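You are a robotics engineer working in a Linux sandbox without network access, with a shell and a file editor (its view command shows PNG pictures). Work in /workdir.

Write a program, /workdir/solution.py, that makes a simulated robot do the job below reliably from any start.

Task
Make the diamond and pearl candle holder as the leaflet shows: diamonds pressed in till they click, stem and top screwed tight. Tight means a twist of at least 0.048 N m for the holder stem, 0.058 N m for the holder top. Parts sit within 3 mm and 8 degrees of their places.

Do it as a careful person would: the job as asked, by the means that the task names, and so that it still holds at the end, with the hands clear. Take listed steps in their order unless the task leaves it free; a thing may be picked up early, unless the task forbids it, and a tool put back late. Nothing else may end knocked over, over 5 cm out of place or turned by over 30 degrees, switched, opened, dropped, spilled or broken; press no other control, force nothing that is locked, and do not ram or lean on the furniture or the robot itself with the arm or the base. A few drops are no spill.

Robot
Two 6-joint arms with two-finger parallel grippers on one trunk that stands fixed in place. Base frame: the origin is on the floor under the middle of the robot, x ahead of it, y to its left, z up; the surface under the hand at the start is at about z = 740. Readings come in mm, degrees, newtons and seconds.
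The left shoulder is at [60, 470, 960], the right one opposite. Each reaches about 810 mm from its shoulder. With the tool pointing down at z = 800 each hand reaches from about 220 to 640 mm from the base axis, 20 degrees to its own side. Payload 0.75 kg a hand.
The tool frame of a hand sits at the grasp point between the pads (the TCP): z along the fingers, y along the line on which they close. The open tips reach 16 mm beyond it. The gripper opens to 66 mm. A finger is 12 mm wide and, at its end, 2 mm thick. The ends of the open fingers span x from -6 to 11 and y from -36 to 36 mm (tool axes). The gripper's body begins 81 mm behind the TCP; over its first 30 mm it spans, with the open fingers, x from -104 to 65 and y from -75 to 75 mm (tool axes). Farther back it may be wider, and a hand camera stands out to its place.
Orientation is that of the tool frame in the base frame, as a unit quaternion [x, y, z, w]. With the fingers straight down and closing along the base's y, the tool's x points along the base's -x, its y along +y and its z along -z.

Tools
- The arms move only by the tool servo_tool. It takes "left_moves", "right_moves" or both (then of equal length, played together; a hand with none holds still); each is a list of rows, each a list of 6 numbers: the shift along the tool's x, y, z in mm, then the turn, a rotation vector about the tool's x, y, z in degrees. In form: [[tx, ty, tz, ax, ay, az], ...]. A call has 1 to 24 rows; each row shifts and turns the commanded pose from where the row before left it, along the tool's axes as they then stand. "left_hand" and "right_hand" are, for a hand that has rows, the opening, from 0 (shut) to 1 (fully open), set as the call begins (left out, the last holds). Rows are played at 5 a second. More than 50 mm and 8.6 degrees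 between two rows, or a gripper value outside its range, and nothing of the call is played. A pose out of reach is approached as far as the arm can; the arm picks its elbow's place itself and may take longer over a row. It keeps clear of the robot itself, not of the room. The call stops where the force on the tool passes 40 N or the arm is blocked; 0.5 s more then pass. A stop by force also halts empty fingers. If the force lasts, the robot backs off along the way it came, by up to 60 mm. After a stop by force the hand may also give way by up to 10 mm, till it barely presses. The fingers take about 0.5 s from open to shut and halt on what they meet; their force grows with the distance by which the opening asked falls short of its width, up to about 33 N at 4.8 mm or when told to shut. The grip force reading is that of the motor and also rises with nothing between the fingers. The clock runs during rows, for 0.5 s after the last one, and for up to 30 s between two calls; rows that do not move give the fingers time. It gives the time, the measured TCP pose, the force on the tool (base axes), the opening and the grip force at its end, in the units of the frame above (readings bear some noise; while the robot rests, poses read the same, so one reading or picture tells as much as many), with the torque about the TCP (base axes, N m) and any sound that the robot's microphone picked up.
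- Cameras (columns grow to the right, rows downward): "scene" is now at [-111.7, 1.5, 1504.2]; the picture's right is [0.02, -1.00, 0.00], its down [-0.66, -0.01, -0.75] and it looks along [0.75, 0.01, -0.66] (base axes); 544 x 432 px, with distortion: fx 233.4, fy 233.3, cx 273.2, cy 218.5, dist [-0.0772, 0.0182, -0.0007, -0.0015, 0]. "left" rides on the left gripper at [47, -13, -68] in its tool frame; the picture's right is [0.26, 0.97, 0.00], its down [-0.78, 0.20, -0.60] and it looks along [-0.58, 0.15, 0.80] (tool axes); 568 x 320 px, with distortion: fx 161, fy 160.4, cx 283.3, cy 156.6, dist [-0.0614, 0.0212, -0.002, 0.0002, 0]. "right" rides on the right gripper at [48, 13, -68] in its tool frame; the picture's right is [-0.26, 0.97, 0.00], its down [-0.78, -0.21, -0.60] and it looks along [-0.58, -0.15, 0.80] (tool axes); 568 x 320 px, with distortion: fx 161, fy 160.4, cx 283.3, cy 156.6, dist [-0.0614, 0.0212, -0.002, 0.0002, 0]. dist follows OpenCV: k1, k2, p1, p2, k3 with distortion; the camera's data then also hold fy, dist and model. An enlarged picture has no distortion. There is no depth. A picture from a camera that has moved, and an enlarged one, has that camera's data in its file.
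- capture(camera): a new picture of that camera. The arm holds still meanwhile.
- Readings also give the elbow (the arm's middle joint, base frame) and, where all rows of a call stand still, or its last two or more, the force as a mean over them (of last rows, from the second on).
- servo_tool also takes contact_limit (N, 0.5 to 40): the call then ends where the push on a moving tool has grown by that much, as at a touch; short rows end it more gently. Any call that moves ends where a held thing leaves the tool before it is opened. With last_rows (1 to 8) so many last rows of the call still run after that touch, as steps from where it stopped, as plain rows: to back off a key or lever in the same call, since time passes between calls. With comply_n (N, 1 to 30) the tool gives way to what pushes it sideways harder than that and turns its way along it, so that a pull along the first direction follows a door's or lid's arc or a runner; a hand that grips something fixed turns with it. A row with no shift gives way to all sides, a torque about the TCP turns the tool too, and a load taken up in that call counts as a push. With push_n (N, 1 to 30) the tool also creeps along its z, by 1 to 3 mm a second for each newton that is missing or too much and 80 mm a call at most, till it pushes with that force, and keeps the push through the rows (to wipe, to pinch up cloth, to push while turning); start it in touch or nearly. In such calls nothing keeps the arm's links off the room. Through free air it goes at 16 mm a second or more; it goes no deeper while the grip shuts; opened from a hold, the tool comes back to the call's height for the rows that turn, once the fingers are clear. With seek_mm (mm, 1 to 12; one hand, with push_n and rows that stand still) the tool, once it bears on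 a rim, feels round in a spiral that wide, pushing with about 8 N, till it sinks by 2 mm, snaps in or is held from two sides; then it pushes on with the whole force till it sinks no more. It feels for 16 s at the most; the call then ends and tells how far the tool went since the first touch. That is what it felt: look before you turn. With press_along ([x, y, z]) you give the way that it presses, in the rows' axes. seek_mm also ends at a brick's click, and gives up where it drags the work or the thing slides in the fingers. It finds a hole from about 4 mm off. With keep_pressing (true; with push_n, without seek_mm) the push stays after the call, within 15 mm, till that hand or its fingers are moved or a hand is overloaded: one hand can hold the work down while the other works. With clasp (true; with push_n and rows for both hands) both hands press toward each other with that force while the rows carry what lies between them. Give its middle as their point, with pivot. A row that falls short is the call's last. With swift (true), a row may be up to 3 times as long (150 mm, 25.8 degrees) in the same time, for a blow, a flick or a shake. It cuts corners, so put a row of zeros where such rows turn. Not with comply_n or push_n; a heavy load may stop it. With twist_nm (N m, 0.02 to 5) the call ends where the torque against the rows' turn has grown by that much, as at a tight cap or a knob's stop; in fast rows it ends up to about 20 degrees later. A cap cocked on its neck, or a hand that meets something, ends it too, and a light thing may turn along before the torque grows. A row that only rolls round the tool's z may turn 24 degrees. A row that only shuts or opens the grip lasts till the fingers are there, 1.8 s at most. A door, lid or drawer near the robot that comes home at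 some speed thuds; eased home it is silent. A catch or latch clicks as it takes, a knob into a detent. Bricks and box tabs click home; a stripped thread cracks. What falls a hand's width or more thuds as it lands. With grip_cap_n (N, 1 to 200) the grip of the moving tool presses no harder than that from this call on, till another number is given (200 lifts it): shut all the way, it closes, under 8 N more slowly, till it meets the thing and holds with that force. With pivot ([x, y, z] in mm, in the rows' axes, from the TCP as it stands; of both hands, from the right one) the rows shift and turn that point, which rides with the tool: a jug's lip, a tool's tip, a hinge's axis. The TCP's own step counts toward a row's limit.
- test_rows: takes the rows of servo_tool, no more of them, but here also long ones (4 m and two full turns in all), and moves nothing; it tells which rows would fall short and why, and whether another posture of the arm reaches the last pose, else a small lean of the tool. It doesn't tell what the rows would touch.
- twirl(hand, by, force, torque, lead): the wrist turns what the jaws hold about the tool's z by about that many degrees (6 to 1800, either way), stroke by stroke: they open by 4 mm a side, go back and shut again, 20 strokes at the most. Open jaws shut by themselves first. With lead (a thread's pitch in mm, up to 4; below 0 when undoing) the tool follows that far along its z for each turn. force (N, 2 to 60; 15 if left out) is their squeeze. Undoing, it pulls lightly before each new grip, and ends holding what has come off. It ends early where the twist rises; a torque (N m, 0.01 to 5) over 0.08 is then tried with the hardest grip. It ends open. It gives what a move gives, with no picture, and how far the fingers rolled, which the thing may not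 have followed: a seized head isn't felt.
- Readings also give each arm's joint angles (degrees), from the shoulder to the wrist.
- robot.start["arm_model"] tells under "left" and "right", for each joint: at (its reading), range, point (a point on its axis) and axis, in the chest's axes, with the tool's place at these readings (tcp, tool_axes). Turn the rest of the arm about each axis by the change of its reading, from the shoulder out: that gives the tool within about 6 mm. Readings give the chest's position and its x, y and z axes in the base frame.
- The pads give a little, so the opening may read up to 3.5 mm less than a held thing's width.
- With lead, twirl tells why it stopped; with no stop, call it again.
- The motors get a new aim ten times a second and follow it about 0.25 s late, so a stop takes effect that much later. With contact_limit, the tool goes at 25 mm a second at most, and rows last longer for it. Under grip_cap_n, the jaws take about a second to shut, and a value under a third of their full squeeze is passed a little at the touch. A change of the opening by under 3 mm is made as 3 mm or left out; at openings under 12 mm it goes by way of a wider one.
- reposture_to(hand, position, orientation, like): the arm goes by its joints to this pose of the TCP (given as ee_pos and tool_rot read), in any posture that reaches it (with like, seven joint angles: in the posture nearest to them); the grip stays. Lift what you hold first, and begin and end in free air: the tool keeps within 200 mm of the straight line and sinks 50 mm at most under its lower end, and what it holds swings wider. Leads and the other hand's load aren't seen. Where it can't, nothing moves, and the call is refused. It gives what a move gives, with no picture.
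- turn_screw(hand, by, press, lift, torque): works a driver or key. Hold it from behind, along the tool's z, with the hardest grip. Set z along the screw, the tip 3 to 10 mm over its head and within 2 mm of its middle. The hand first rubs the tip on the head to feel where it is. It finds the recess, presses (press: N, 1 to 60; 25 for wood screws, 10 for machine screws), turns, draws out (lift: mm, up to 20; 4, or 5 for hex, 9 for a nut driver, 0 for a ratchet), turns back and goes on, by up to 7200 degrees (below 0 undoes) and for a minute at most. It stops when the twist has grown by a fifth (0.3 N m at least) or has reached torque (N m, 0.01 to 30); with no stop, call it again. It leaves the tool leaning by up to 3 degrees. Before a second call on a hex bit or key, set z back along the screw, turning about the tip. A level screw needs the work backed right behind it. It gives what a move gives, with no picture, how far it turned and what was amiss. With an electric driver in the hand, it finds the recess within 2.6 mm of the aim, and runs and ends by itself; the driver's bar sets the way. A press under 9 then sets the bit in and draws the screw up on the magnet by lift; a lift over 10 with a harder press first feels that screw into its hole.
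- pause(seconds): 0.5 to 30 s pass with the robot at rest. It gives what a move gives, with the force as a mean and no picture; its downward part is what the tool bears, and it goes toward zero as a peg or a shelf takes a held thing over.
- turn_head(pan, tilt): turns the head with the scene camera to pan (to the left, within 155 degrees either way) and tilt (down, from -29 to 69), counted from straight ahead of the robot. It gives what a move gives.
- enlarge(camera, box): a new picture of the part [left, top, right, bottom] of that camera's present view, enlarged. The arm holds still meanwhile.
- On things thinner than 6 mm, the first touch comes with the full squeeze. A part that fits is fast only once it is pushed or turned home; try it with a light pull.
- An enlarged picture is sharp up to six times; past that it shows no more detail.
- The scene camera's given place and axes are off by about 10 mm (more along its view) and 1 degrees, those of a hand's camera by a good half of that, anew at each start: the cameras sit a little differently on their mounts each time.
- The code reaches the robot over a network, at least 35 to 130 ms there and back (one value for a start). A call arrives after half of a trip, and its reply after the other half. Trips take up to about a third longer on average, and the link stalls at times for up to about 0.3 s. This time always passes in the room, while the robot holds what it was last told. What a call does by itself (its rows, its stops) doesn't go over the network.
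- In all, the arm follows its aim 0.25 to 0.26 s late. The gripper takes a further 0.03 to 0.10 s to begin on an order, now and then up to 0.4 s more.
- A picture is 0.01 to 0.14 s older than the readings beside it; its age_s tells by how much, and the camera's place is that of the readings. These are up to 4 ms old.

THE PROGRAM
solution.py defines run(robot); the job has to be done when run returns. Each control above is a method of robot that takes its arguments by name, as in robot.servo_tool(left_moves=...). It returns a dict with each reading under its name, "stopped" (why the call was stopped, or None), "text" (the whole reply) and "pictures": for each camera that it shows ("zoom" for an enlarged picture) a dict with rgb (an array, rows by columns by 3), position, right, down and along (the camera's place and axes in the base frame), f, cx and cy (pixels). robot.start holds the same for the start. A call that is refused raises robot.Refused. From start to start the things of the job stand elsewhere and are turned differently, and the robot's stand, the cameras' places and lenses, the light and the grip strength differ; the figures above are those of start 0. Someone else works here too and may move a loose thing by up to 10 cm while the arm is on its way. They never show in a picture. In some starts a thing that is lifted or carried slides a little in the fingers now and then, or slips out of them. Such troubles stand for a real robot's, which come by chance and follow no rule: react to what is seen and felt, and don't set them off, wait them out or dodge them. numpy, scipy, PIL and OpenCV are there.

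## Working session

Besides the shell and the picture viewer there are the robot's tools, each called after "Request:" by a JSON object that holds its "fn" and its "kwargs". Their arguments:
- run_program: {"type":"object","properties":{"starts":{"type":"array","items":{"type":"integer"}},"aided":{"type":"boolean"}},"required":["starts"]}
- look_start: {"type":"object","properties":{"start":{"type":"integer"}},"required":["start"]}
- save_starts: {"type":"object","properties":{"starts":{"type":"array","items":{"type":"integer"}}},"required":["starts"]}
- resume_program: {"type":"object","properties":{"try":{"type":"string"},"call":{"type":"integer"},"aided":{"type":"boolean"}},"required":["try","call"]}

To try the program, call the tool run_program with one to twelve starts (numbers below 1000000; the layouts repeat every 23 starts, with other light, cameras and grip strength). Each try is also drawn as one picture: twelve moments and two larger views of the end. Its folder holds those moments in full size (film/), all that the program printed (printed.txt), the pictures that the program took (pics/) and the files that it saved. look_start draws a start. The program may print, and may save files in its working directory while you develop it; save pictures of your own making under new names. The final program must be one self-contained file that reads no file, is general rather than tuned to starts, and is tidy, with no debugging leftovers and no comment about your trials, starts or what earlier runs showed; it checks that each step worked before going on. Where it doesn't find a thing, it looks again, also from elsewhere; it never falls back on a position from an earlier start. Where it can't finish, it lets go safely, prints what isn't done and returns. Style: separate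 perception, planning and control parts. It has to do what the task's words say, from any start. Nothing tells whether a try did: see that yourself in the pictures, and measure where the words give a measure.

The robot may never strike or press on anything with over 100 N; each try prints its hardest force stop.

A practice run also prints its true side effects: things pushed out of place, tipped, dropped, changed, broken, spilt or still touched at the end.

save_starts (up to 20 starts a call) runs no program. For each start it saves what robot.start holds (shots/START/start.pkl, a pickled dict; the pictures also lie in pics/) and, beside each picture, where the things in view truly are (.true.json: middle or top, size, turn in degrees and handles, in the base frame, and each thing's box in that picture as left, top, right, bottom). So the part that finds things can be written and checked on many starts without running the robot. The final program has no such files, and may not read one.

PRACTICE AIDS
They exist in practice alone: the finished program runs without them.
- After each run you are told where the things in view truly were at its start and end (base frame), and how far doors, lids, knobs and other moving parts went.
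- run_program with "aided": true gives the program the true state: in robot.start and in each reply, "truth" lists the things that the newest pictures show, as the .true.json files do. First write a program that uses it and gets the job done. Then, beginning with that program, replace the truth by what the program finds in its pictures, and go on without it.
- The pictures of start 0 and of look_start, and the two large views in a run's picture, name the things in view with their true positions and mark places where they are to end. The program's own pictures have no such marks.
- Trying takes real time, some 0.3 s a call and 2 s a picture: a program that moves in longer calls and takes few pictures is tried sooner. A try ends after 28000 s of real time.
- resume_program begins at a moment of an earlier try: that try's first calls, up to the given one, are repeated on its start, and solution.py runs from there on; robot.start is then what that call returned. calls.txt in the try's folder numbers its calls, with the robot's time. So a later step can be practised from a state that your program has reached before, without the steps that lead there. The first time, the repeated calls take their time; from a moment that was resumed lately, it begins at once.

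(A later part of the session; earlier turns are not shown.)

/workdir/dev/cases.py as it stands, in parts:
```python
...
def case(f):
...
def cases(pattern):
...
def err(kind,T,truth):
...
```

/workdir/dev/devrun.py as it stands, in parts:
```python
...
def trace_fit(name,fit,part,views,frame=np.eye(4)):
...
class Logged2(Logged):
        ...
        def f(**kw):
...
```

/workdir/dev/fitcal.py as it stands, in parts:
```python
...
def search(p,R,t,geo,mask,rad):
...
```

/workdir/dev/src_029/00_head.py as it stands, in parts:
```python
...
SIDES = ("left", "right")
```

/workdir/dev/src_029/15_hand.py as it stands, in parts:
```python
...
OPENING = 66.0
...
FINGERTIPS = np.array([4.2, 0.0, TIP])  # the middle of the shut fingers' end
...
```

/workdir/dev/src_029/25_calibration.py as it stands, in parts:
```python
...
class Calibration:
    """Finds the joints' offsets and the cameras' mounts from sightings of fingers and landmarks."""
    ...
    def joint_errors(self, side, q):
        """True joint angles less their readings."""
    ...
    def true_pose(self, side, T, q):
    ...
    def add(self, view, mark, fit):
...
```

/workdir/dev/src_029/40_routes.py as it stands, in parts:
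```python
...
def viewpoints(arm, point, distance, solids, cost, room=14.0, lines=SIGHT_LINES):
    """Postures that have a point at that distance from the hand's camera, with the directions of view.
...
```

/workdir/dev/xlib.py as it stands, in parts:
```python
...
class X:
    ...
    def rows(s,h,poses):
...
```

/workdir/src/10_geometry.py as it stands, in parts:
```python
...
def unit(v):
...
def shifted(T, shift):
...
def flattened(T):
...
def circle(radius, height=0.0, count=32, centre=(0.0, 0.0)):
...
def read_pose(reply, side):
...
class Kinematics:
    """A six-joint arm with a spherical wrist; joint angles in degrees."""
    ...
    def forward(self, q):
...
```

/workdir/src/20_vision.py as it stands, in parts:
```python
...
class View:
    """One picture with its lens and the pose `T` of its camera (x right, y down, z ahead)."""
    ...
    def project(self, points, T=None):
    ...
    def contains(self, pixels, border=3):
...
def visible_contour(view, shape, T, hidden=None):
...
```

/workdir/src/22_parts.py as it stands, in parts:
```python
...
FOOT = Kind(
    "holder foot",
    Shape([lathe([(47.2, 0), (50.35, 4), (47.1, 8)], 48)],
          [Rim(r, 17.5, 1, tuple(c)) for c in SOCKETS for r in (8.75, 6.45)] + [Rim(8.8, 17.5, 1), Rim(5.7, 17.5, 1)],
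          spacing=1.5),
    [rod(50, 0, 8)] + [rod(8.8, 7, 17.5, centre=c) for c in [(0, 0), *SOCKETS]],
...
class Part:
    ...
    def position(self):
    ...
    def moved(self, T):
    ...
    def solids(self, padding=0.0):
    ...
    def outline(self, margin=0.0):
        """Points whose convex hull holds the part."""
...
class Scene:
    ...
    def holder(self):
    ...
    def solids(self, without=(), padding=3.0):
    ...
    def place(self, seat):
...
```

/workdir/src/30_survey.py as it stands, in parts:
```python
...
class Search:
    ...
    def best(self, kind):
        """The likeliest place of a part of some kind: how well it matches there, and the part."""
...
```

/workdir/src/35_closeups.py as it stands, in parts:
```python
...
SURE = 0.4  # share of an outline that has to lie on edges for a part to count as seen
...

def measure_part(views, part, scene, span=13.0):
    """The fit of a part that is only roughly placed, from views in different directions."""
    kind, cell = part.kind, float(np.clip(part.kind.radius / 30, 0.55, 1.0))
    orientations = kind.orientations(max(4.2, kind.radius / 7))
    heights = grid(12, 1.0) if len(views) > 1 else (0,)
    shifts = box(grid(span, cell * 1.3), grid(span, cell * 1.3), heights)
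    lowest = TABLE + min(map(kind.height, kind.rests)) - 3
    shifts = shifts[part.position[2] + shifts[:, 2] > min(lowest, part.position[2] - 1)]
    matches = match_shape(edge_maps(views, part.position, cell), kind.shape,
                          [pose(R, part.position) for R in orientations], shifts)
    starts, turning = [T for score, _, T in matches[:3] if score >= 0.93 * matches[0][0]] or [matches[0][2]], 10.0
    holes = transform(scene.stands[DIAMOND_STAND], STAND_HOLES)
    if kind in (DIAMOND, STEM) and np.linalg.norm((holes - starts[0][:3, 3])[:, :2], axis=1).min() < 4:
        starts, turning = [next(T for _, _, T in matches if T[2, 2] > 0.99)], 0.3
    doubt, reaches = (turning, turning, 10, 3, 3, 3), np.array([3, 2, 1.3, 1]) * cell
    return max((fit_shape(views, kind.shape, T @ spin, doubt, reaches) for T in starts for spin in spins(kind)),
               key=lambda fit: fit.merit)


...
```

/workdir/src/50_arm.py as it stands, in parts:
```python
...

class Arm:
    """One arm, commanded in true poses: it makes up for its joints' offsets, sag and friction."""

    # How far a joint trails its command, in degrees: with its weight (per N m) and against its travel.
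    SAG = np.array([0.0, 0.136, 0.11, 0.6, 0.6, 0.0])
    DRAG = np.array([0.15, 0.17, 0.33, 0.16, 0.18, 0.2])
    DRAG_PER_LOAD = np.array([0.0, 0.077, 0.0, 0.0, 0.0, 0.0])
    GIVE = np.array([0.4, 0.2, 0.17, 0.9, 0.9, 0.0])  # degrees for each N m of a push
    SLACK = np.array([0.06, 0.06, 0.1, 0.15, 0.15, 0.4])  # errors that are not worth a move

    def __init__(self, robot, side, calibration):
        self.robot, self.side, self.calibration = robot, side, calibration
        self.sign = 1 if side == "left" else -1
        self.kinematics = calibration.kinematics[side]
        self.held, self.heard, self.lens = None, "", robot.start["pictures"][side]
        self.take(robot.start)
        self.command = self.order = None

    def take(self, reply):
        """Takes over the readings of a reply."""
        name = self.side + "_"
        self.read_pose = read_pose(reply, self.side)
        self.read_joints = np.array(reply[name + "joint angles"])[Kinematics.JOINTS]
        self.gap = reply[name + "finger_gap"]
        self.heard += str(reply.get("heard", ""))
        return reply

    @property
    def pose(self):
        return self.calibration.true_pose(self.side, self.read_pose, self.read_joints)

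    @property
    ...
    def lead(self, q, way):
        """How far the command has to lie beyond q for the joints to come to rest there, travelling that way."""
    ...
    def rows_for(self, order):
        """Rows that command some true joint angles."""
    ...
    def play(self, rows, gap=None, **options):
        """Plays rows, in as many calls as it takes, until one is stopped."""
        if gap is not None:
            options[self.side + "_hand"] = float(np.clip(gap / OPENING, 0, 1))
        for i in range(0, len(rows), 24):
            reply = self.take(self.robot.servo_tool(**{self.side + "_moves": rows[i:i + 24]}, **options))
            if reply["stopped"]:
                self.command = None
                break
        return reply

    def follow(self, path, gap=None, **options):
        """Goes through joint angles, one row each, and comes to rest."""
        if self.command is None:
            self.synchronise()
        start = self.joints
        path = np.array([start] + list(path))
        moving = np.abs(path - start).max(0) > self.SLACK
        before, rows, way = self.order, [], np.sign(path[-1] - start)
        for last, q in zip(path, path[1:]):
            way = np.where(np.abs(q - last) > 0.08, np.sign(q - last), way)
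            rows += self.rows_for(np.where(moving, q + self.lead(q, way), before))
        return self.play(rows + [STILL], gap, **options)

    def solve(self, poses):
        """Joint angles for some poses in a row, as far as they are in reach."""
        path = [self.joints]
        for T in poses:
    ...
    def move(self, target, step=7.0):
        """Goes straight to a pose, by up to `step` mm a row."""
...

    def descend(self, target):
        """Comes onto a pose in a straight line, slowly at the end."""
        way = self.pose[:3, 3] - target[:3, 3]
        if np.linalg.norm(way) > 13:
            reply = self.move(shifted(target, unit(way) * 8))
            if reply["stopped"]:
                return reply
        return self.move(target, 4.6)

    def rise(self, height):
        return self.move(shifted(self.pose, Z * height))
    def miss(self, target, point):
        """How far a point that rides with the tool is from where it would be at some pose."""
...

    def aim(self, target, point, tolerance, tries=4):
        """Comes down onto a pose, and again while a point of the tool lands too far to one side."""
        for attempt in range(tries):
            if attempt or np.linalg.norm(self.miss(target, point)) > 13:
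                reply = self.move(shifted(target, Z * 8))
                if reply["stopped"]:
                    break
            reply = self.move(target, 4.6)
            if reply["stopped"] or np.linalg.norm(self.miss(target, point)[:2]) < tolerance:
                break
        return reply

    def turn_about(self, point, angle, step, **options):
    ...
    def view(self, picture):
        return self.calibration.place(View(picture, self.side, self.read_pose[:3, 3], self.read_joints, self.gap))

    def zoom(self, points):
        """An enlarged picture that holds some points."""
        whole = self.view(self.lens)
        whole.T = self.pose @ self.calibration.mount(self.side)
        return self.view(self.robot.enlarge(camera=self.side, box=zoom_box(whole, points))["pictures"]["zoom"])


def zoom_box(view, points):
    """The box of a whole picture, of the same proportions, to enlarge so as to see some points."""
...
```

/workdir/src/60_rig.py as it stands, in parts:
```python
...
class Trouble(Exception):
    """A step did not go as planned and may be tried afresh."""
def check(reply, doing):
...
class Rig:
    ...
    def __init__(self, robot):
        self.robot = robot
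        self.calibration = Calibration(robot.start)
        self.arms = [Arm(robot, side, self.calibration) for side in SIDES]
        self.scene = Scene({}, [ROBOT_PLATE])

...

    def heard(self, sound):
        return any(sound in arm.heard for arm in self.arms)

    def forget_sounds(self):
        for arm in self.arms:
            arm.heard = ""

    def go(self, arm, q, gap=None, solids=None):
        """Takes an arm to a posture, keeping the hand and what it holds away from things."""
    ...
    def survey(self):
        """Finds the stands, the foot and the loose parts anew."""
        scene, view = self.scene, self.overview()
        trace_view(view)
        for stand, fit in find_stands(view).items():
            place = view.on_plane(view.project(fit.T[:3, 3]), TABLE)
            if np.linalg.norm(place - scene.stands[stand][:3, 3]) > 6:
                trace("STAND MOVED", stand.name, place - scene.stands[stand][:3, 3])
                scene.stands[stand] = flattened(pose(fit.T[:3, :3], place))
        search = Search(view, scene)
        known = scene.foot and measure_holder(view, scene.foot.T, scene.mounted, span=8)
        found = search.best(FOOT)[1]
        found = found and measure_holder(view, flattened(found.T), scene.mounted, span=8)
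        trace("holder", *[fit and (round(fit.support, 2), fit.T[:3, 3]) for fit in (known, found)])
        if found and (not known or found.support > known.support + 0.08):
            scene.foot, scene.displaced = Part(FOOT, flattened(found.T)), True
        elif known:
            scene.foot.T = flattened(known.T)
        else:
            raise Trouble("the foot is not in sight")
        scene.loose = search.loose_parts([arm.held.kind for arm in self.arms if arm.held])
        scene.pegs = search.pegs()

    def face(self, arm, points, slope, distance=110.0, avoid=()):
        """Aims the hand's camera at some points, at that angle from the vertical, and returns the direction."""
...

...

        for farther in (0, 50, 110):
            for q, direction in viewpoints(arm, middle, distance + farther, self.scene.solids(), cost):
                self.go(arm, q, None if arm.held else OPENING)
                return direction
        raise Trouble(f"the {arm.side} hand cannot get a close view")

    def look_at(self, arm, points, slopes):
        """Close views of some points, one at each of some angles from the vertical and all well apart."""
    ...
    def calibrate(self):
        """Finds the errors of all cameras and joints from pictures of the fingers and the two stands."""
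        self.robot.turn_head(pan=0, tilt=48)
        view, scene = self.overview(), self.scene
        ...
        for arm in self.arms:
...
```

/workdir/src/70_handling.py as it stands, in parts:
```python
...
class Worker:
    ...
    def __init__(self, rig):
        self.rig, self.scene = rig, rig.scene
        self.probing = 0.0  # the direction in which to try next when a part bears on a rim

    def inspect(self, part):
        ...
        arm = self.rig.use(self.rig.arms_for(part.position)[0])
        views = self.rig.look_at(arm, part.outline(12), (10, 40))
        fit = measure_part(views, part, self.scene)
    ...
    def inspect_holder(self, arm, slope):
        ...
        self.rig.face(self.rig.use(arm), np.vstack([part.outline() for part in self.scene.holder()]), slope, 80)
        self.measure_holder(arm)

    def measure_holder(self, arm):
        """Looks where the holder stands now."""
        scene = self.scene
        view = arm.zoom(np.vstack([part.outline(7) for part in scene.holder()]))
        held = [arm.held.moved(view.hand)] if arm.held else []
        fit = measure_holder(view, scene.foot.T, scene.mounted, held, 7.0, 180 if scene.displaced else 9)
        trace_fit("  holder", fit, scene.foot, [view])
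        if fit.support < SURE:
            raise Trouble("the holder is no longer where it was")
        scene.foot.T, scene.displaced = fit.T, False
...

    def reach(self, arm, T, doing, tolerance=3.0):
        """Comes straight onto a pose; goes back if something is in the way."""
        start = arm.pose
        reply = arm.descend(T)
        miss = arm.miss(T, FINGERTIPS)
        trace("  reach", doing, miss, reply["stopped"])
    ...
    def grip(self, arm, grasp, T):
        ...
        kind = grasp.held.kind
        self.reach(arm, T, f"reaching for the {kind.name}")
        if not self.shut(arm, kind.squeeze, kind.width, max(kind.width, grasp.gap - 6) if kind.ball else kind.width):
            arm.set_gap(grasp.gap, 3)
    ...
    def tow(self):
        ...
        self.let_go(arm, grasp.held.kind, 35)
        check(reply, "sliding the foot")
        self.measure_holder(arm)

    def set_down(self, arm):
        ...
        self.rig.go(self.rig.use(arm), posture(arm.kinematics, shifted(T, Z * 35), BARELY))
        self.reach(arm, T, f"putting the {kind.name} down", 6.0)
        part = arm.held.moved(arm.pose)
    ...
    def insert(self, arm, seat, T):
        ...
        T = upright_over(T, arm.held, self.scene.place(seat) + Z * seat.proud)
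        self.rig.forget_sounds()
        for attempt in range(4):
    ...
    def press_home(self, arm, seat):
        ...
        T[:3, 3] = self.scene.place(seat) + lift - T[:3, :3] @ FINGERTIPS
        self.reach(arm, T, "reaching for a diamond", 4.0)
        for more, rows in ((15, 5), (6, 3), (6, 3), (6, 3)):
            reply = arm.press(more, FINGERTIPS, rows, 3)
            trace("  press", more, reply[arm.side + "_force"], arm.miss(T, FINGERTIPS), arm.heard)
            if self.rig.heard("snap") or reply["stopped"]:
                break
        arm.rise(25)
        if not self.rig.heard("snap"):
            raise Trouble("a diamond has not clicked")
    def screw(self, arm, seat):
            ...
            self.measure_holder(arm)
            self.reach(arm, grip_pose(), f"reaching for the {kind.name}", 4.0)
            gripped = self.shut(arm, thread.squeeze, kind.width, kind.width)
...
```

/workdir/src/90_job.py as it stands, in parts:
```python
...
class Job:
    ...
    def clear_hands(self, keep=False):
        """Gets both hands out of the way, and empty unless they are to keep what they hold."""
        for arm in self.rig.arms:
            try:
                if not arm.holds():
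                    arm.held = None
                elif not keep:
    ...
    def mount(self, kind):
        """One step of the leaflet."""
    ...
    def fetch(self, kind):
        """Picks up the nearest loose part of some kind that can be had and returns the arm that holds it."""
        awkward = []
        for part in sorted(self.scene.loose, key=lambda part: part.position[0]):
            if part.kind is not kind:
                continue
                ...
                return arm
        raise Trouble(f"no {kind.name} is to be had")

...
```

```bash
cd /workdir; cat src/20_vision*
```

```text
# ======================================================================================
# Perception: pictures and the fitting of shapes to their edges
# ======================================================================================


class View:
    """One picture with its lens and the pose `T` of its camera (x right, y down, z ahead)."""

    def __init__(self, picture, camera, tool=None, joints=None, gap=None):
        self.camera, self.tool, self.joints, self.gap = camera, tool, joints, gap
        self.rgb = np.asarray(picture["rgb"])
        self.height, self.width = self.rgb.shape[:2]
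        self.focal = np.array([picture["f"], picture.get("fy", picture["f"])], float)
        self.centre = np.array([picture["cx"], picture["cy"]], float)
        self.distortion = np.array(picture.get("dist", np.zeros(5)), float)
        axes = np.array([picture["right"], picture["down"], picture["along"]], float).T
        self.stated = pose(Rotation.from_matrix(axes).as_matrix(), picture["position"])
        self.T = self.stated
        self.turn = np.eye(4)  # of the picture's axes from the camera's, where it has been redrawn
        self.hand = None

    @cached_property
    def gray(self):
        return cv2.cvtColor(self.rgb, cv2.COLOR_RGB2GRAY).astype(np.float32)

    @cached_property
    def gradient(self):
        """The slope of the brightness, or where that is steeper of the pink and purple hue."""
        slopes = []
        for layer in (self.gray, self.rgb @ np.float32([0.3, -0.6, 0.3])):
            smooth = cv2.GaussianBlur(layer, (0, 0), 0.9)
            slopes.append(np.dstack([cv2.Sobel(smooth, cv2.CV_32F, *d, scale=1 / 8) for d in ((1, 0), (0, 1))]))
        light, hue = ((slope**2).sum(2, keepdims=True) for slope in slopes)
        return np.where(hue > np.maximum(light, 2.0), slopes[1], slopes[0])

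    @cached_property
    def grain(self):
        """Size of the gradients that noise alone makes."""
        return max(float(np.percentile(np.linalg.norm(self.gradient, axis=2), 35)), 0.25)

    @cached_property
    def sharpness(self):
        """By how many grains an edge is steeper than its surroundings; small for shadows."""
        broad = cv2.GaussianBlur(self.gradient, (0, 0), 2.5)
        return (np.linalg.norm(self.gradient, axis=2) - 1.15 * np.linalg.norm(broad, axis=2)) / self.grain

    @property
    def eye(self):
        return self.T[:3, 3]

    def project(self, points, T=None):
        T = self.T if T is None else T
        v = (np.asarray(points, float) - T[:3, 3]) @ T[:3, :3]
        depth = np.maximum(v[..., 2], 1.0)
        x, y = np.clip(v[..., 0] / depth, -3, 3), np.clip(v[..., 1] / depth, -3, 3)
        k1, k2, p1, p2, _ = self.distortion
        r = x * x + y * y
        k = 1 + k1 * r + k2 * r * r
        u = x * k + 2 * p1 * x * y + p2 * (r + 2 * x * x)
        w = y * k + p1 * (r + 2 * y * y) + 2 * p2 * x * y
        return np.stack([u, w], -1) * self.focal + self.centre

    def ray(self, pixel):
        """Direction in the base frame of a pixel of an enlarged picture."""
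        flat = (np.asarray(pixel, float) - self.centre) / self.focal
        return unit(np.concatenate([flat, np.ones_like(flat[..., :1])], -1) @ self.T[:3, :3].T)

    def on_plane(self, pixel, height):
        ray = self.ray(pixel)
        return self.eye + ray * ((height - self.eye[2]) / ray[..., 2])[..., None]

    def scale(self, point):
        """Pixels per millimetre at a point."""
        return self.focal[0] / max((point - self.eye) @ self.T[:3, 2], 1.0)

    def contains(self, pixels, border=3):
        u, v = pixels[..., 0], pixels[..., 1]
        return (u >= border) & (v >= border) & (u < self.width - border) & (v < self.height - border)

    def covered(self, points, margin=1.0, behind=True):
        """Which points the camera's own hand hides; with `behind`, also those that have it as backdrop."""
        if self.hand is None:
            return np.zeros(len(points), bool)
        eye, ends = transform(inverse(self.hand), self.eye), transform(inverse(self.hand), points)
        length = np.linalg.norm(ends - eye, axis=1)
        reach = np.full(len(ends), 125.0) if behind else np.minimum(length - 2 * margin - 1, 125.0)
        along = 25 + (reach[:, None] - 25) * np.linspace(0, 1, 40)
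        samples = eye + unit(ends - eye)[:, None] * along[..., None]
        return finger_distance(samples, self.gap).min(1) < margin


def sample(image, pixels):
    """Image values at an array of fractional pixel positions."""
    flat = pixels.reshape(-1, pixels.shape[-2], 2).astype(np.float32)
    parts = [cv2.remap(image, flat[i:i + 30000], None, cv2.INTER_LINEAR) for i in range(0, len(flat), 30000)]
    return np.concatenate(parts).reshape(pixels.shape[:-1] + image.shape[2:])


def blobs(mask, least):
    """The pixels (column, row) of each connected part of a mask that has at least so many, largest first."""
    count, labels, stats, _ = cv2.connectedComponentsWithStats(mask.astype(np.uint8))
    found = []
    for k in sorted(range(1, count), key=lambda k: -stats[k, 4]):
        left, top, width, height, area = stats[k]
        if area >= least:
            found.append(np.argwhere(labels[top:top + height, left:left + width] == k)[:, ::-1] + [left, top])
    return found


def disc(radius):
    size = 2 * int(round(radius)) + 1
    return cv2.getStructuringElement(cv2.MORPH_ELLIPSE, (size, size))


def opened(mask, radius):
    return cv2.morphologyEx(mask.astype(np.uint8), cv2.MORPH_OPEN, disc(radius)) > 0


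def closed(mask, radius):
    return cv2.morphologyEx(mask.astype(np.uint8), cv2.MORPH_CLOSE, disc(radius)) > 0


def hull(view, points):
    return cv2.convexHull(np.rint(view.project(points)).astype(np.int32))


def silhouette(view, points):
    return cv2.fillConvexPoly(np.zeros((view.height, view.width), np.uint8), hull(view, points), 1) > 0


@dataclass
class Rim:
    """A circular edge about a body's z axis, seen from above (`face` 1), below (-1) or both (0)."""

    radius: float
    height: float
    face: int = 0
    centre: tuple = (0.0, 0.0)
    contrast: int = 0


@dataclass
class Shape:
    """What a thing looks like: the outline of some convex solids and some rims inside it."""

    solids: list
    rims: list = field(default_factory=list)
    contrast: int = 0  # 1 where the outside is known to be the brighter side, -1 the darker
    spacing: float = 1.2
    quiet: float = 0.0  # how far around its outline no other edges are expected

    def contour(self, view, T):
        """The edges that a view shows of it in the pose T."""
        eye = transform(inverse(T), view.eye)
        ahead = unit(-eye)
        plane = turn_onto(Z, ahead)[:, :2]

        def flatten(points):
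            d = points - eye
            return 1000 * (d @ plane) / np.maximum(d @ ahead, 1.0)[:, None]

        hulls = []
        for corners in self.solids:
            flat = flatten(corners)
            order = cv2.convexHull(flat.astype(np.float32), returnPoints=False)[:, 0]
            hulls.append((corners[order], flat[order]))
        depths = [np.linalg.norm(corners.mean(0) - eye) for corners in self.solids]
        points, tangents, contrast = [], [], []
        for i, (corners, _) in enumerate(hulls):
            sides = np.roll(corners, -1, 0) - corners
            ends = np.cumsum(np.linalg.norm(sides, axis=1))
            at = np.arange(self.spacing / 2, ends[-1], self.spacing)
            k = np.searchsorted(ends, at)
            P = corners[k] + sides[k] - unit(sides[k]) * (ends[k] - at)[:, None]
            keep = np.ones(len(P), bool)
            for j, (_, flat) in enumerate(hulls):
                if depths[j] < depths[i]:
                    keep &= ~inside_convex(flat, flatten(P))
            points.append(P[keep])
            tangents.append(unit(sides[k])[keep])
            contrast.append(np.full(keep.sum(), self.contrast))
        outer = sum(map(len, points))
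        for rim in self.rims:
            above = 1 if eye[2] > rim.height else -1
            if rim.face * above >= 0:
                P = circle(rim.radius, rim.height, int(2 * np.pi * rim.radius / self.spacing), rim.centre)
                points.append(P)
                tangents.append(-above * unit(np.cross(Z, P - [*rim.centre, rim.height])))
                contrast.append(np.full(len(P), rim.contrast))
        points, tangents, contrast = np.vstack(points), np.vstack(tangents), np.concatenate(contrast)
        pixels = view.project(transform(T, points))
        along = unit(view.project(transform(T, points + 0.1 * tangents)) - pixels)
        return Contour(points, pixels, np.c_[along[:, 1], -along[:, 0]], contrast, np.arange(len(points)) < outer)


def inside_convex(polygon, points):
    sides = np.roll(polygon, -1, 0) - polygon
    d = points[:, None] - polygon
    return (sides[:, 0] * d[..., 1] - sides[:, 1] * d[..., 0] > 0).all(1)


@dataclass
class Contour:
    points: np.ndarray  # in the body's frame
    pixels: np.ndarray
    normals: np.ndarray  # outward, in the picture
    contrast: np.ndarray
    outer: np.ndarray  # which points belong to the outline

    def __len__(self):
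        return len(self.points)

    def where(self, keep):
        return Contour(*(values[keep] for values in vars(self).values()))


def visible_contour(view, shape, T, hidden=None):
    contour = shape.contour(view, T)
    points = transform(T, contour.points)
    keep = view.contains(contour.pixels) & ~(hidden or View.covered)(view, points)
    return contour.where(keep)


def edge_strength(view, pixels, normals, contrast):
    """How clearly the picture changes across the given normals, in units of its grain."""
    g = sample(view.gradient, pixels)
    across = g[..., 0] * normals[..., 0] + g[..., 1] * normals[..., 1]
    along = g[..., 0] * normals[..., 1] - g[..., 1] * normals[..., 0]
    across = np.where(contrast == 0, np.abs(across), across * contrast)
    return np.maximum(across - 1.2 * np.abs(along), 0) / view.grain


def saturate(strength, half=4.0):
    return strength**2 / (strength**2 + half**2)


def nearest_edges(view, contour, reach, quiet):
    """For each contour point the distance in pixels to the likeliest edge, and a weight for it.

    An edge counts as part of the outline only as far as no other follows within `quiet` pixels outside it.
    """
    step = max(0.5, reach / 24)
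    offsets = np.arange(-reach - step, reach + 1.5 * step + quiet, step)
    pixels = contour.pixels[:, None] + offsets[:, None] * contour.normals[:, None]
    s = edge_strength(view, pixels, contour.normals[:, None], contour.contrast[:, None])
    s *= view.contains(pixels, 2)
    low, mid, high = s[:, :-2], s[:, 1:-1], s[:, 2:]
    peaks, offsets = mid * ((mid >= low) & (mid > high)), offsets[1:-1]
    beyond = np.zeros_like(peaks)
    for ahead in range(int(max(3.0, quiet / 4) / step), int(quiet / step)):
        beyond[:, :-ahead] = np.maximum(beyond[:, :-ahead], peaks[:, ahead:])
    outermost = 1 - 0.8 * saturate(np.maximum(beyond - 2, 0)) * contour.outer[:, None]
    merit = np.log1p(peaks / 2) * outermost * np.exp(-0.7 * (offsets / reach) ** 2) * (offsets <= reach + step / 2)
    k, i = merit.argmax(1), np.arange(len(s))
    a, b, c = low[i, k], mid[i, k], high[i, k]
    distance = offsets[k] + step * np.clip(0.5 * (a - c) / np.minimum(a - 2 * b + c, -1e-6), -1, 1)
    return distance, saturate(b) * outermost[i, k] * (merit[i, k] > 0)


def nudged(T, step):
    """A pose turned about its origin (degrees, base axes) and shifted."""
    return pose(rotation(step[:3]) @ T[:3, :3], T[:3, 3] + step[3:])


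def difference(T, origin):
    """The step that `nudged` needs to take `origin` to `T`."""
    return np.r_[rotation_vector(T[:3, :3] @ origin[:3, :3].T), T[:3, 3] - origin[:3, 3]]


@dataclass
class Fit:
    T: np.ndarray
    support: float  # share of the visible contour that lies on an edge
    information: np.ndarray
    count: int

    @property
    def merit(self):
        """Grows with each edge point that is explained and falls with each that is missing."""
        return (self.support - 0.3) * self.count


LOOSE = (5, 5, 5, 20, 20, 20)


def fit_shape(views, shape, T, doubt, reaches=(3, 2, 1.2, 0.8), hidden=None, prior=None):
    """Moves a shape onto the edges in some views.

    `doubt` tells how far it may stray from `prior` (or `T`): a covariance, or the spreads of three angles
    and three distances, in base axes. `reaches` are the search distances, in mm, of the successive rounds.
    """
    prior = T if prior is None else prior
    doubt = np.asarray(doubt, float)
    stiffness = np.linalg.inv(doubt if doubt.ndim == 2 else np.diag(doubt**2))
    for reach in reaches:
        found = [edge_equations(view, shape, T, reach, hidden) for view in views]
        if not any(found):
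            return Fit(T, 0.0, np.zeros((6, 6)), 0)
        J, gap, clarity, tolerance, precision = map(np.concatenate, zip(*filter(None, found)))
        offset, step = difference(T, prior), np.zeros(6)
        for widen in (3, 2, 1.4, 1, 1):
            w = clarity * precision / (1 + ((gap - J @ step) / (widen * tolerance)) ** 2) ** 2
            information = (J.T * w) @ J
            step = np.linalg.solve(information + stiffness, (J.T * w) @ gap - stiffness @ offset)
        T = nudged(T, step)
    return Fit(T, float(np.mean(clarity * (np.abs(gap - J @ step) < 1.5 * tolerance))), information, len(gap))


def edge_equations(view, shape, T, reach, hidden):
    """For each contour point: how it moves with the pose, how far its edge lies, and what that is worth."""
    contour = visible_contour(view, shape, T, hidden)
    if len(contour) < 6:
        return None
    points = transform(T, contour.points)
    scale = view.scale(points.mean(0))
    gap, clarity = nearest_edges(view, contour, max(reach * scale, 2.0), shape.quiet * scale)
    slope = np.stack([((view.project(points + 0.05 * e) - contour.pixels) * contour.normals).sum(1) / 0.05
                      for e in (X, Y, Z)], 1)
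    J = np.c_[np.radians(np.cross(points - T[:3, 3], slope)), slope]
    tolerance = max(reach * scale / 3, 0.6)
    precision = 1 / max(0.25 * scale, 0.5, tolerance) ** 2
    return J, gap, clarity, np.full(len(gap), tolerance), np.full(len(gap), precision)


def locate(view, shape, T, doubt, finest, hidden=None):
    """Like `fit_shape` for a pose that is only roughly known: tries several starts and keeps the best."""
    values, vectors = np.linalg.eigh(doubt[3:, 3:])
    spread = math.sqrt(values.sum())
    starts = [np.zeros(6)]
    if spread > 3 * finest:
        for k in (1, 2):
            step = doubt[:, 3:] @ vectors[:, k] / math.sqrt(values[k])
            starts += [step * share for share in (-1.5, -0.7, 0.7, 1.5)]
    reaches = [finest * k for k in (16, 10, 6, 3.5) if finest * k < 4 * spread] + [2 * finest, 1.3 * finest, finest]
    fits = [fit_shape([view], shape, nudged(T, step), 9 * doubt, reaches, hidden, T) for step in starts]
    return max(fits, key=lambda fit: fit.support * min(fit.count, 60))


class EdgeMap:
    """A reduced picture that tells, for each of some directions, how near an edge of that direction runs."""

    DIRECTIONS = 12

    def __init__(self, view, shrink):
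        self.view, self.shrink = view, shrink
        dx, dy = (np.clip(10 * view.gradient[..., k] / view.grain, -3e4, 3e4).astype(np.int16) for k in (0, 1))
        rows, columns = np.nonzero((cv2.Canny(dx, dy, 22, 35, L2gradient=True) > 0) & (view.sharpness > 1.5))
        gradient = view.gradient[rows, columns]
        maps = np.zeros((self.DIRECTIONS, int(view.height * shrink) + 2, int(view.width * shrink) + 2), np.float32)
        at = self.direction(gradient), *self.cells(np.c_[rows, columns]).T
        np.maximum.at(maps, at, saturate(view.sharpness[rows, columns], 3.0))
        maps = np.maximum(maps, 0.8 * np.maximum(np.roll(maps, 1, 0), np.roll(maps, -1, 0)))
        for layer in maps:
            near = cv2.dilate(layer, np.ones((3, 3)))
            layer[:] = np.maximum.reduce([layer, 0.85 * near, 0.45 * cv2.dilate(near, disc(1))])
        self.maps = maps - 0.1 - cv2.blur(maps.mean(0), (7, 7))
        for end in finger_ends(view.gap) if view.hand is not None else ():
            self.erase(cv2.dilate(silhouette(view, transform(view.hand, end)).astype(np.uint8), disc(3)))

    def direction(self, normals):
        return np.rint(np.arctan2(normals[:, 1], normals[:, 0]) / np.pi * self.DIRECTIONS).astype(int) % self.DIRECTIONS

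    def cells(self, pixels):
        return np.rint(pixels * self.shrink).astype(int)

    def erase(self, mask):
        """Makes some pixels count neither for nor against a match."""
        rows, columns = self.cells(np.argwhere(mask)).T
        self.maps[:, rows, columns] = 0

    def scores(self, contour, moves):
        """The mean match of a contour after each of some moves, in pixels."""
        moves = self.cells(moves)
        low, size = moves.min(0), np.ptp(moves, axis=0) + 1
        corners = self.cells(contour.pixels) + low
        total = np.zeros(size[::-1], np.float32)
        for (x, y), direction in zip(corners.tolist(), self.direction(contour.normals).tolist()):
            left, top = max(-x, 0), max(-y, 0)
            patch = self.maps[direction, y + top:max(y + size[1], 0), x + left:max(x + size[0], 0)]
            total[top:top + patch.shape[0], left:left + patch.shape[1]] += patch
        return total[moves[:, 1] - low[1], moves[:, 0] - low[0]] / max(len(contour), 1)


def match_shape(edge_maps, shape, poses, shifts):
    """For each pose the shift, out of many, that suits the edges best: (score, share, pose), best first."""
    found, moves = [], {}
    for T in poses:
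        total, count = np.zeros(len(shifts), np.float32), 0
        for edges in edge_maps:
            view, key = edges.view, (edges, *T[:3, 3].round(-1))
            if key not in moves:
                moves[key] = view.project(T[:3, 3] + shifts) - view.project(T[:3, 3])
            contour = shape.contour(view, T)
            total += edges.scores(contour.where(slice(None, None, len(contour) // 120 + 1)), moves[key]) * len(contour)
            count += len(contour)
        found.append((float(total.max()), float(total.max()) / count, shifted(T, shifts[total.argmax()])))
    return sorted(found, key=lambda match: -match[0])
```

```bash
cd /workdir; cp -r src dev/src_034; python3 - <<'E'
def sub(p,*pairs):
    s=open(p).read()
    for a,b in zip(pairs[::2],pairs[1::2]):
        assert s.count(a)==1,(p,a,s.count(a))
        s=s.replace(a,b)
    open(p,'w').write(s)
sub('src/50_arm.py',
'''class Arm:
''','''class Link:
    """Makes the robot move, and keeps what its replies have told."""

    def __init__(self, robot):
        self.robot, self.reply, self.heard = robot, robot.start, ""
        self.known = set()  # the sides whose commanded pose is known; any stop changes that of both

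    def call(self, control, **arguments):
        self.reply = getattr(self.robot, control)(**arguments)
        self.heard += str(self.reply.get("heard", ""))
        if self.reply["stopped"]:
            self.known.clear()
        return self.reply


class Arm:
''',
'''    def __init__(self, robot, side, calibration):
        self.robot, self.side, self.calibration = robot, side, calibration
''','''    def __init__(self, link, side, calibration):
        self.link, self.side, self.calibration = link, side, calibration
''',
'''        self.held, self.heard, self.lens = None, "", robot.start["pictures"][side]
        self.take(robot.start)
        self.command = self.order = None

    def take(self, reply):
        """Takes over the readings of a reply."""
        name = self.side + "_"
        self.read_pose = read_pose(reply, self.side)
        self.read_joints = np.array(reply[name + "joint angles"])[Kinematics.JOINTS]
        self.gap = reply[name + "finger_gap"]
        self.heard += str(reply.get("heard", ""))
        return reply

    @property
    def pose(self):
        return self.calibration.true_pose(self.side, self.read_pose, self.read_joints)
''','''        self.lens = link.robot.start["pictures"][side]
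        self.held = self.command = self.order = None

    @property
    def read_joints(self):
        return np.array(self.link.reply[self.side + "_joint angles"])[Kinematics.JOINTS]

    @property
    def gap(self):
        return self.link.reply[self.side + "_finger_gap"]

    @property
    def pose(self):
        return self.calibration.true_pose(self.side, read_pose(self.link.reply, self.side), self.read_joints)
''',
'''            reply = self.take(self.robot.servo_tool(**{self.side + "_moves": rows[i:i + 24]}, **options))
            if reply["stopped"]:
                self.command = None
                break
        return reply
''','''            if self.link.call("servo_tool", **{self.side + "_moves": rows[i:i + 24]}, **options)["stopped"]:
                break
        return self.link.reply
''',
'''        if self.command is None:
            self.synchronise()
        start = self.joints
''','''        self.synchronise()
        start = self.joints
''',
'''    def descend(self, target):
        """Comes onto a pose in a straight line, slowly at the end."""
        way = self.pose[:3, 3] - target[:3, 3]
        if np.linalg.norm(way) > 13:
            reply = self.move(shifted(target, unit(way) * 8))
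            if reply["stopped"]:
                return reply
        return self.move(target, 4.6)

''','',
'''    def aim(self, target, point, tolerance, tries=4):
        """Comes down onto a pose, and again while a point of the tool lands too far to one side."""
        for attempt in range(tries):
            if attempt or np.linalg.norm(self.miss(target, point)) > 13:
                reply = self.move(shifted(target, Z * 8))
                if reply["stopped"]:
                    break
            reply = self.move(target, 4.6)
            if reply["stopped"] or np.linalg.norm(self.miss(target, point)[:2]) < tolerance:
                break
        return reply
''','''    def aim(self, target, point, tolerance, back=Z, tries=4):
        """Comes onto a pose from `back`, and again while a point of the tool lands too far to one side."""
        for attempt in range(tries):
            if attempt or np.linalg.norm(self.miss(target, point)) > 13:
                reply = self.move(shifted(target, back * 8))
                if reply["stopped"]:
                    break
            reply = self.move(target, 4.6)
            if reply["stopped"] or np.linalg.norm(np.cross(self.miss(target, point), back)) < tolerance:
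                break
        return reply
''',
'''        if self.command is None:
            self.synchronise()
        before = self.order
''','''        self.synchronise()
        before = self.order
''',
'''        if self.command is None:
            self.synchronise()
        else:
            self.play(self.rows_for(self.joints + self.lead(self.joints, np.zeros(6))))

    def synchronise(self):
        """Commands the pose at which the arm stands, after a call that has changed the command by itself."""
        q = self.joints
        self.order = q + self.lead(q, np.zeros(6))
        self.command = self.kinematics.forward(self.order - self.calibration.joint_errors(self.side, q))
        self.take(self.robot.reposture_to(
            hand=self.side, position=self.command[:3, 3].tolist(),
            orientation=Rotation.from_matrix(self.command[:3, :3]).as_quat().tolist()))
''','''        if self.side in self.link.known:
            self.play(self.rows_for(self.joints + self.lead(self.joints, np.zeros(6))))
        self.synchronise()

    def synchronise(self):
        """Commands the pose at which the arm stands, if it is not known what has been commanded."""
        if self.side not in self.link.known:
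            q = self.joints
            self.order = q + self.lead(q, np.zeros(6))
            self.command = self.kinematics.forward(self.order - self.calibration.joint_errors(self.side, q))
            self.link.known.add(self.side)
            self.link.call("reposture_to", hand=self.side, position=self.command[:3, 3].tolist(),
                           orientation=Rotation.from_matrix(self.command[:3, :3]).as_quat().tolist())
''',
'''        return self.calibration.place(View(picture, self.side, self.read_pose[:3, 3], self.read_joints, self.gap))

    def zoom(self, points):
        """An enlarged picture that holds some points."""
        whole = self.view(self.lens)
        whole.T = self.pose @ self.calibration.mount(self.side)
        return self.view(self.robot.enlarge(camera=self.side, box=zoom_box(whole, points))["pictures"]["zoom"])
''','''        tool = np.array(self.link.reply[self.side + "_ee_pos"])
        return self.calibration.place(View(picture, self.side, tool, self.read_joints, self.gap))

    def outlook(self, T):
        """The whole view, without its picture, that the camera has at some tool pose."""
        whole = View(self.lens, self.side)
        whole.T = T @ self.calibration.mount(self.side)
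        return whole

    def zoom(self, points):
        """An enlarged picture that holds some points."""
        reply = self.link.robot.enlarge(camera=self.side, box=zoom_box(self.outlook(self.pose), points))
        return self.view(reply["pictures"]["zoom"])
''')
sub('src/60_rig.py',
'''        self.robot = robot
        self.calibration = Calibration(robot.start)
        self.arms = [Arm(robot, side, self.calibration) for side in SIDES]
''','''        self.robot, self.link, self.calibration = robot, Link(robot), Calibration(robot.start)
        self.arms = [Arm(self.link, side, self.calibration) for side in SIDES]
''',
'''    def heard(self, sound):
        return any(sound in arm.heard for arm in self.arms)

    def forget_sounds(self):
        for arm in self.arms:
            arm.heard = ""

''','',
'''        known = scene.foot and measure_holder(view, scene.foot.T, scene.mounted, span=8)
        found = search.best(FOOT)[1]
        found = found and measure_holder(view, flattened(found.T), scene.mounted, span=8)
''','''        known = scene.foot and measure_holder(view, scene.foot.T, scene.mounted, span=8, turn=9)
        found = search.best(FOOT)[1]
        found = found and measure_holder(view, found.T, scene.mounted, span=8, turn=180 if scene.mounted else 30)
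''',
'''            for q, direction in viewpoints(arm, middle, distance + farther, self.scene.solids(), cost):
                self.go(arm, q, None if arm.held else OPENING)
                return direction
''','''            for q, direction in viewpoints(arm, middle, distance + farther, self.scene.solids(), cost):
                whole = arm.outlook(arm.kinematics.forward(q))
                if whole.contains(whole.project(points), 6).all():
                    self.go(arm, q, None if arm.held else OPENING)
                    return direction
''',
'''        self.robot.turn_head(pan=0, tilt=48)''','''        self.link.call("turn_head", pan=0, tilt=48)''')
sub('src/70_handling.py',
'''        self.rig, self.scene = rig, rig.scene
''','''        self.rig, self.link, self.scene = rig, rig.link, rig.scene
''',
'part.outline(12), (10, 40))','part.outline(20), (10, 40))',
'''        self.measure_holder(arm)

    def measure_holder(self, arm):
        """Looks where the holder stands now."""
        scene = self.scene
        view = arm.zoom(np.vstack([part.outline(7) for part in scene.holder()]))
        held = [arm.held.moved(view.hand)] if arm.held else []
        fit = measure_holder(view, scene.foot.T, scene.mounted, held, 7.0, 180 if scene.displaced else 9)
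        trace_fit("  holder", fit, scene.foot, [view])
        if fit.support < SURE:
''','''        self.measure_holder(arm, 12, 180 if self.scene.displaced else 15)

    def measure_holder(self, arm, span=7.0, turn=0.0):
        """Looks where the holder stands now; it may have moved and turned by so much."""
        scene = self.scene
        view = arm.zoom(np.vstack([part.outline(span) for part in scene.holder()]))
        held = [arm.held.moved(view.hand)] if arm.held else []
        fit = measure_holder(view, scene.foot.T, scene.mounted, held, span, turn)
        trace_fit("  holder", fit, scene.foot, [view])
        if fit.support < 0.85 * SURE:
''',
'''    def reach(self, arm, T, doing, tolerance=3.0):
        """Comes straight onto a pose; goes back if something is in the way."""
        start = arm.pose
        reply = arm.descend(T)
''','''    def reach(self, arm, T, doing, back=Z, tolerance=3.5):
        """Comes straight onto a pose; goes back if something is in the way."""
        start = arm.pose
        reply = arm.aim(T, FINGERTIPS, 2.0, unit(back), 3)
''',
'''f"reaching for the {kind.name}")
        if not self.shut''','''f"reaching for the {kind.name}", grasp.back)
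        if not self.shut''',
'''        check(reply, "sliding the foot")
        self.measure_holder(arm)
''','''        check(reply, "sliding the foot")
        self.measure_holder(arm, 15, 27)
''',
'''down", 6.0)''','''down", tolerance=6.0)''',
'''self.rig.forget_sounds()''','''self.link.heard = ""''',
'''"reaching for a diamond", 4.0)''','''"reaching for a diamond", tolerance=4.0)''',
'''arm.heard)
            if self.rig.heard("snap") or''','''self.link.heard)
            if "snap" in self.link.heard or''',
'''if not self.rig.heard("snap"):''','''if "snap" not in self.link.heard:''',
'''{kind.name}", 4.0)''','''{kind.name}", tolerance=4.0)''',
)
sub('src/90_job.py',
'''not self.rig.heard("snap")''','''"snap" not in self.rig.link.heard''',
'''        for arm in self.rig.arms:
            try:
''','''        for arm in self.rig.arms:
            self.rig.link.known.clear()
            try:
''',
'''        raise Trouble(f"no {kind.name} is to be had")''','''        if not any(part.kind is kind for part in candidates):
            self.scene.dismissed.clear()
        raise Trouble(f"no {kind.name} is to be had")''',
'''        awkward = []
        for part in sorted(self.scene.loose, key=lambda part: part.position[0]):
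''','''        awkward, candidates = [], sorted(self.scene.loose, key=lambda part: part.position[0])
        for part in candidates:
''')
sub('src/35_closeups.py','span=13.0','span=21.0')
E
cat > dev/sub.py <<'E'
def sub(p,*pairs):
    p='/workdir/'+p; s=open(p).read()
    for a,b in zip(pairs[::2],pairs[1::2]):
        assert s.count(a)==1,(p,a,s.count(a))
        s=s.replace(a,b)
    open(p,'w').write(s)
E
cat > dev/t30.py <<'E'
exec(open('/workdir/dev/cases.py').read())
for n,(name,fit,part,views,scene,truth,helds) in cases(sys.argv[1]+'/cases/*_inspect.pkl'):
    t=time.time(); f=measure_part(views,part,scene)
    print(n[4:],name[8:],'old %.2f'%fit.support,err(part.kind,fit.T,truth).round(1),'new %.2f'%f.support,err(part.kind,f.T,truth).round(1),'prior',err(part.kind,part.T,truth).round(0),'%.1fs'%(time.time()-t))
E
grep -n "import" dev/lib.py | head; grep -n "read_pose\|\.command\|\.heard" src/*.py | grep -v "^src/50"; python3 dev/t30.py '034_*'
```

```text
2:import glob,json,pickle,sys,os,time
55:from scipy.optimize import least_squares
src/10_geometry.py:139:def read_pose(reply, side):
src/25_calibration.py:37:            self.mounts[side] = inverse(read_pose(start, side)) @ View(start["pictures"][side], side).stated
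src/70_handling.py:146:        self.link.heard = ""
src/70_handling.py:199:            trace("  press", more, reply[arm.side + "_force"], arm.miss(T, FINGERTIPS), self.link.heard)
src/70_handling.py:200:            if "snap" in self.link.heard or reply["stopped"]:
src/70_handling.py:203:        if "snap" not in self.link.heard:
src/90_job.py:63:        if kind is DIAMOND and "snap" not in self.rig.link.heard:
s0 0084_inspect diamond old 0.78 [ 1.3 -1.8  0.4 -0.5] new 0.75 [ 1.3 -1.8  0.5 -0.2] prior [ -7.   1.   3. -89.] 1.2s
s0 0102_inspect diamond old 0.72 [ 2.1 -2.3  0.2 -2.1] new 0.71 [ 2.2 -2.5  0.1 -1.3] prior [  5.  -1.   1. -27.] 1.0s
s0 0120_inspect diamond old 0.78 [ 1.7 -2.1 -0.2 -1.3] new 0.70 [ 1.7 -2.1 -0.1 -1. ] prior [ 1. -2.  1. -0.] 1.0s
s0 0168_inspect diamond old 0.76 [ 2.3 -2.   0.4 -1.5] new 0.72 [ 2.3 -2.   0.4 -1.6] prior [ 7.  3.  2. 23.] 0.9s
s0 0186_inspect diamond old 0.76 [ 2.5 -2.  -0.4 -1.9] new 0.75 [ 2.5 -2.1 -0.3 -1.8] prior [ 6. -1.  3. -0.] 1.0s
s0 0242_inspect diamond old 0.69 [ 1.6 -3.2  0.5  0.1] new 0.70 [ 1.6 -3.2  0.6  0.2] prior [ 2. -2.  0.  5.] 1.2s
s0 0286_inspect diamond old 0.79 [ 1.5 -2.7  0.8 -1.2] new 0.73 [ 1.5 -2.7  0.8 -1. ] prior [  8.   4.  -2. -24.] 1.0s
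s0 0304_inspect diamond old 0.73 [ 2.  -2.  -0.9 -2.1] new 0.68 [ 2.  -2.1 -0.9 -2.1] prior [ 0.  0.  0. -0.] 0.9s
s0 0405_inspect diamond old 0.76 [ 1.4 -3.3  0.6 -1.6] new 0.72 [ 1.4 -3.2  0.8 -1.6] prior [ -3.  -3.   3. -57.] 1.2s
s0 0423_inspect diamond old 0.71 [ 2.  -3.3  0.5 -0.3] new 0.68 [ 2.  -3.3  0.5 -0.4] prior [ 1. -3.  2. -8.] 1.0s
s0 0443_inspect diamond old 0.05 [ 1.6 31.3 18.  57. ] new 0.10 [ 12.5  23.6  12.2 -32.7] prior [-11.  49.   2.  -0.] 0.9s
s0 0457_inspect diamond old 0.75 [ 2.1 -2.9  0.3  0.1] new 0.73 [ 2.1 -2.9  0.3  0.1] prior [ 6.  1. -0. -5.] 0.9s
s0 0501_inspect diamond old 0.68 [ 1.5 -3.   0.3  0.2] new 0.65 [ 1.4 -3.   0.4  0.2] prior [  4.  -2.   7. 116.] 1.2s
s0 0522_inspect diamond old 0.70 [ 1.3 -3.1  0.1  0.2] new 0.68 [ 1.3 -3.1  0.1  0.2] prior [ 2. -4.  5. 88.] 1.3s
s0 0586_inspect holder stem old 0.90 [ 1.2 -2.9 -0.2  0.3] new 0.90 [ 1.2 -2.9 -0.2  0.3] prior [ 3. -1. -1.  0.] 0.7s
s0 0690_inspect white pearl old 0.96 [2.5 0.5 1.  0.4] new 0.96 [2.5 0.5 1.  0.4] prior [ 4. -1. -0.  2.] 0.7s
s0 0710_inspect white pearl old 0.95 [2.6 0.3 0.9 0.3] new 0.95 [2.6 0.3 0.9 0.3] prior [ 4. -1. -0.  2.] 0.7s
s0 0730_inspect white pearl old 0.95 [2.8 0.6 1.1 0.7] new 0.95 [2.8 0.6 1.1 0.7] prior [ 4. -1. -0.  2.] 0.7s
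s0 0750_inspect white pearl old 0.96 [2.1 0.5 1.1 0.4] new 0.96 [2.1 0.5 1.1 0.4] prior [ 3. -1.  0.  2.] 0.7s
s0 0770_inspect white pearl old 0.96 [2.2 0.6 0.5 0.3] new 0.96 [2.2 0.6 0.5 0.3] prior [ 3. -1.  0.  2.] 0.7s
s0 0791_inspect white pearl old 0.96 [2.3 0.5 1.1 0.5] new 0.96 [2.3 0.5 1.1 0.5] prior [ 3. -1.  0.  2.] 0.7s
s0 0811_inspect white pearl old 0.95 [2.2 0.7 1.3 0.5] new 0.95 [2.2 0.7 1.3 0.5] prior [ 3. -1.  0.  2.] 0.7s
s0 0831_inspect white pearl old 0.97 [2.1 0.5 1.  0.3] new 0.97 [2.1 0.5 1.  0.3] prior [ 3. -1.  0.  2.] 0.7s
s0 0851_inspect white pearl old 0.95 [2.3 0.7 1.  0.8] new 0.95 [2.3 0.7 1.  0.8] prior [ 3. -1.  0.  2.] 0.7s
s0 0871_inspect white pearl old 0.97 [2.  0.6 0.9 0.2] new 0.97 [2.  0.6 0.9 0.2] prior [ 3. -1.  0.  2.] 0.7s
s3 0086_inspect diamond old 0.67 [ 0.  -0.8 -0.1 -0.3] new 0.63 [ 0.  -0.8 -0.1 -0.6] prior [-3. -4.  2. 27.] 1.0s
s3 0138_inspect diamond old 0.63 [-0.5 -0.5  0.6  0.2] new 0.61 [-0.5 -0.5  0.6  0.2] prior [ 3. -3.  5. 91.] 1.3s
s3 0179_inspect diamond old 0.64 [-0.5 -0.4  0.5  0.1] new 0.63 [-0.5 -0.3  0.5  0.1] prior [  1.   1.   6. 110.] 1.3s
s3 0198_inspect diamond old 0.46 [ 1.4  1.   3.5 47.1] new 0.49 [ 6.7 -2.3  0.4  5.2] prior [ -8.   5.   4. -19.] 1.1s
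s3 0216_inspect diamond old 0.72 [ 0.1 -0.1 -1.1 -2. ] new 0.71 [ 0.1 -0.1 -1.1 -2.1] prior [-1.  1.  1.  0.] 1.1s
s3 0257_inspect diamond old 0.20 [ 133.2 -250.9    7.3  137.3] new 0.18 [ 136.9 -241.7   11.1   88.9] prior [ 124. -237.    3.  142.] 1.4s
s3 0262_inspect diamond old 0.60 [-0.4 -0.6 -0.   0. ] new 0.58 [-0.4 -0.6 -0.   0. ] prior [ 2.  1.  3. 64.] 1.3s
s3 0304_inspect diamond old 0.71 [-0.7 -0.7  0.3 -0.5] new 0.68 [-0.7 -0.8  0.3 -1.2] prior [-3. -2.  2. 28.] 0.9s
s3 0368_inspect diamond old 0.68 [-0.7 -0.7 -0.6  0.5] new 0.65 [-0.7 -0.7 -0.6 -0.3] prior [-5. -3.  0. -1.] 1.0s
s3 0387_inspect diamond old 0.05 [-30.2  12.4   7.5  33.3] new 0.06 [-24.6  21.6  15.7  26.6] prior [-50.   7.   1.   0.] 0.9s
s3 0401_inspect diamond old 0.71 [-0.3  0.1 -0.8  0.3] new 0.68 [-0.3  0.1 -0.8 -0.1] prior [-1. -2.  2. 30.] 1.1s
s3 0444_inspect diamond old 0.28 [ -8.3  -4.9   5.3 -88.2] new 0.31 [ -5.7  -0.6  -3.6 -95.8] prior [ -18.   -6.    8. -172.] 1.3s
s3 0514_inspect diamond old 0.26 [ -55.5  -51.9   -1.9 -146.7] new 0.30 [ -64.7  -52.6    4.3 -146.7] prior [-42. -57.  -3. -97.] 1.0s
```

```bash
cd /workdir; cat > dev/t31.py <<'E'
exec(open('/workdir/dev/cases.py').read())
ims=[]
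for f in sys.argv[1:]:
    name,fit,part,views,scene,truth,helds=case(glob.glob('/workdir/runs/'+f)[0])
    g=measure_part(views,part,scene); row=[]
    for v in views:
        im=v.rgb[...,::-1].copy()
        for u in visible_contour(v,part.kind.shape,g.T).pixels[::3]: cv2.circle(im,tuple(np.rint(u*16).astype(int)),10,(0,255,0),-1,cv2.LINE_AA,4)
        row.append(im)
    ims.append(np.hstack(row))
cv2.imwrite('/tmp/o.png',np.vstack(ims))
E
python3 dev/t31.py '034_start3/cases/0198_insp*' '034_start3/cases/0444_insp*' '034_start3/cases/0514_insp*'
```

```text
(no output)
```

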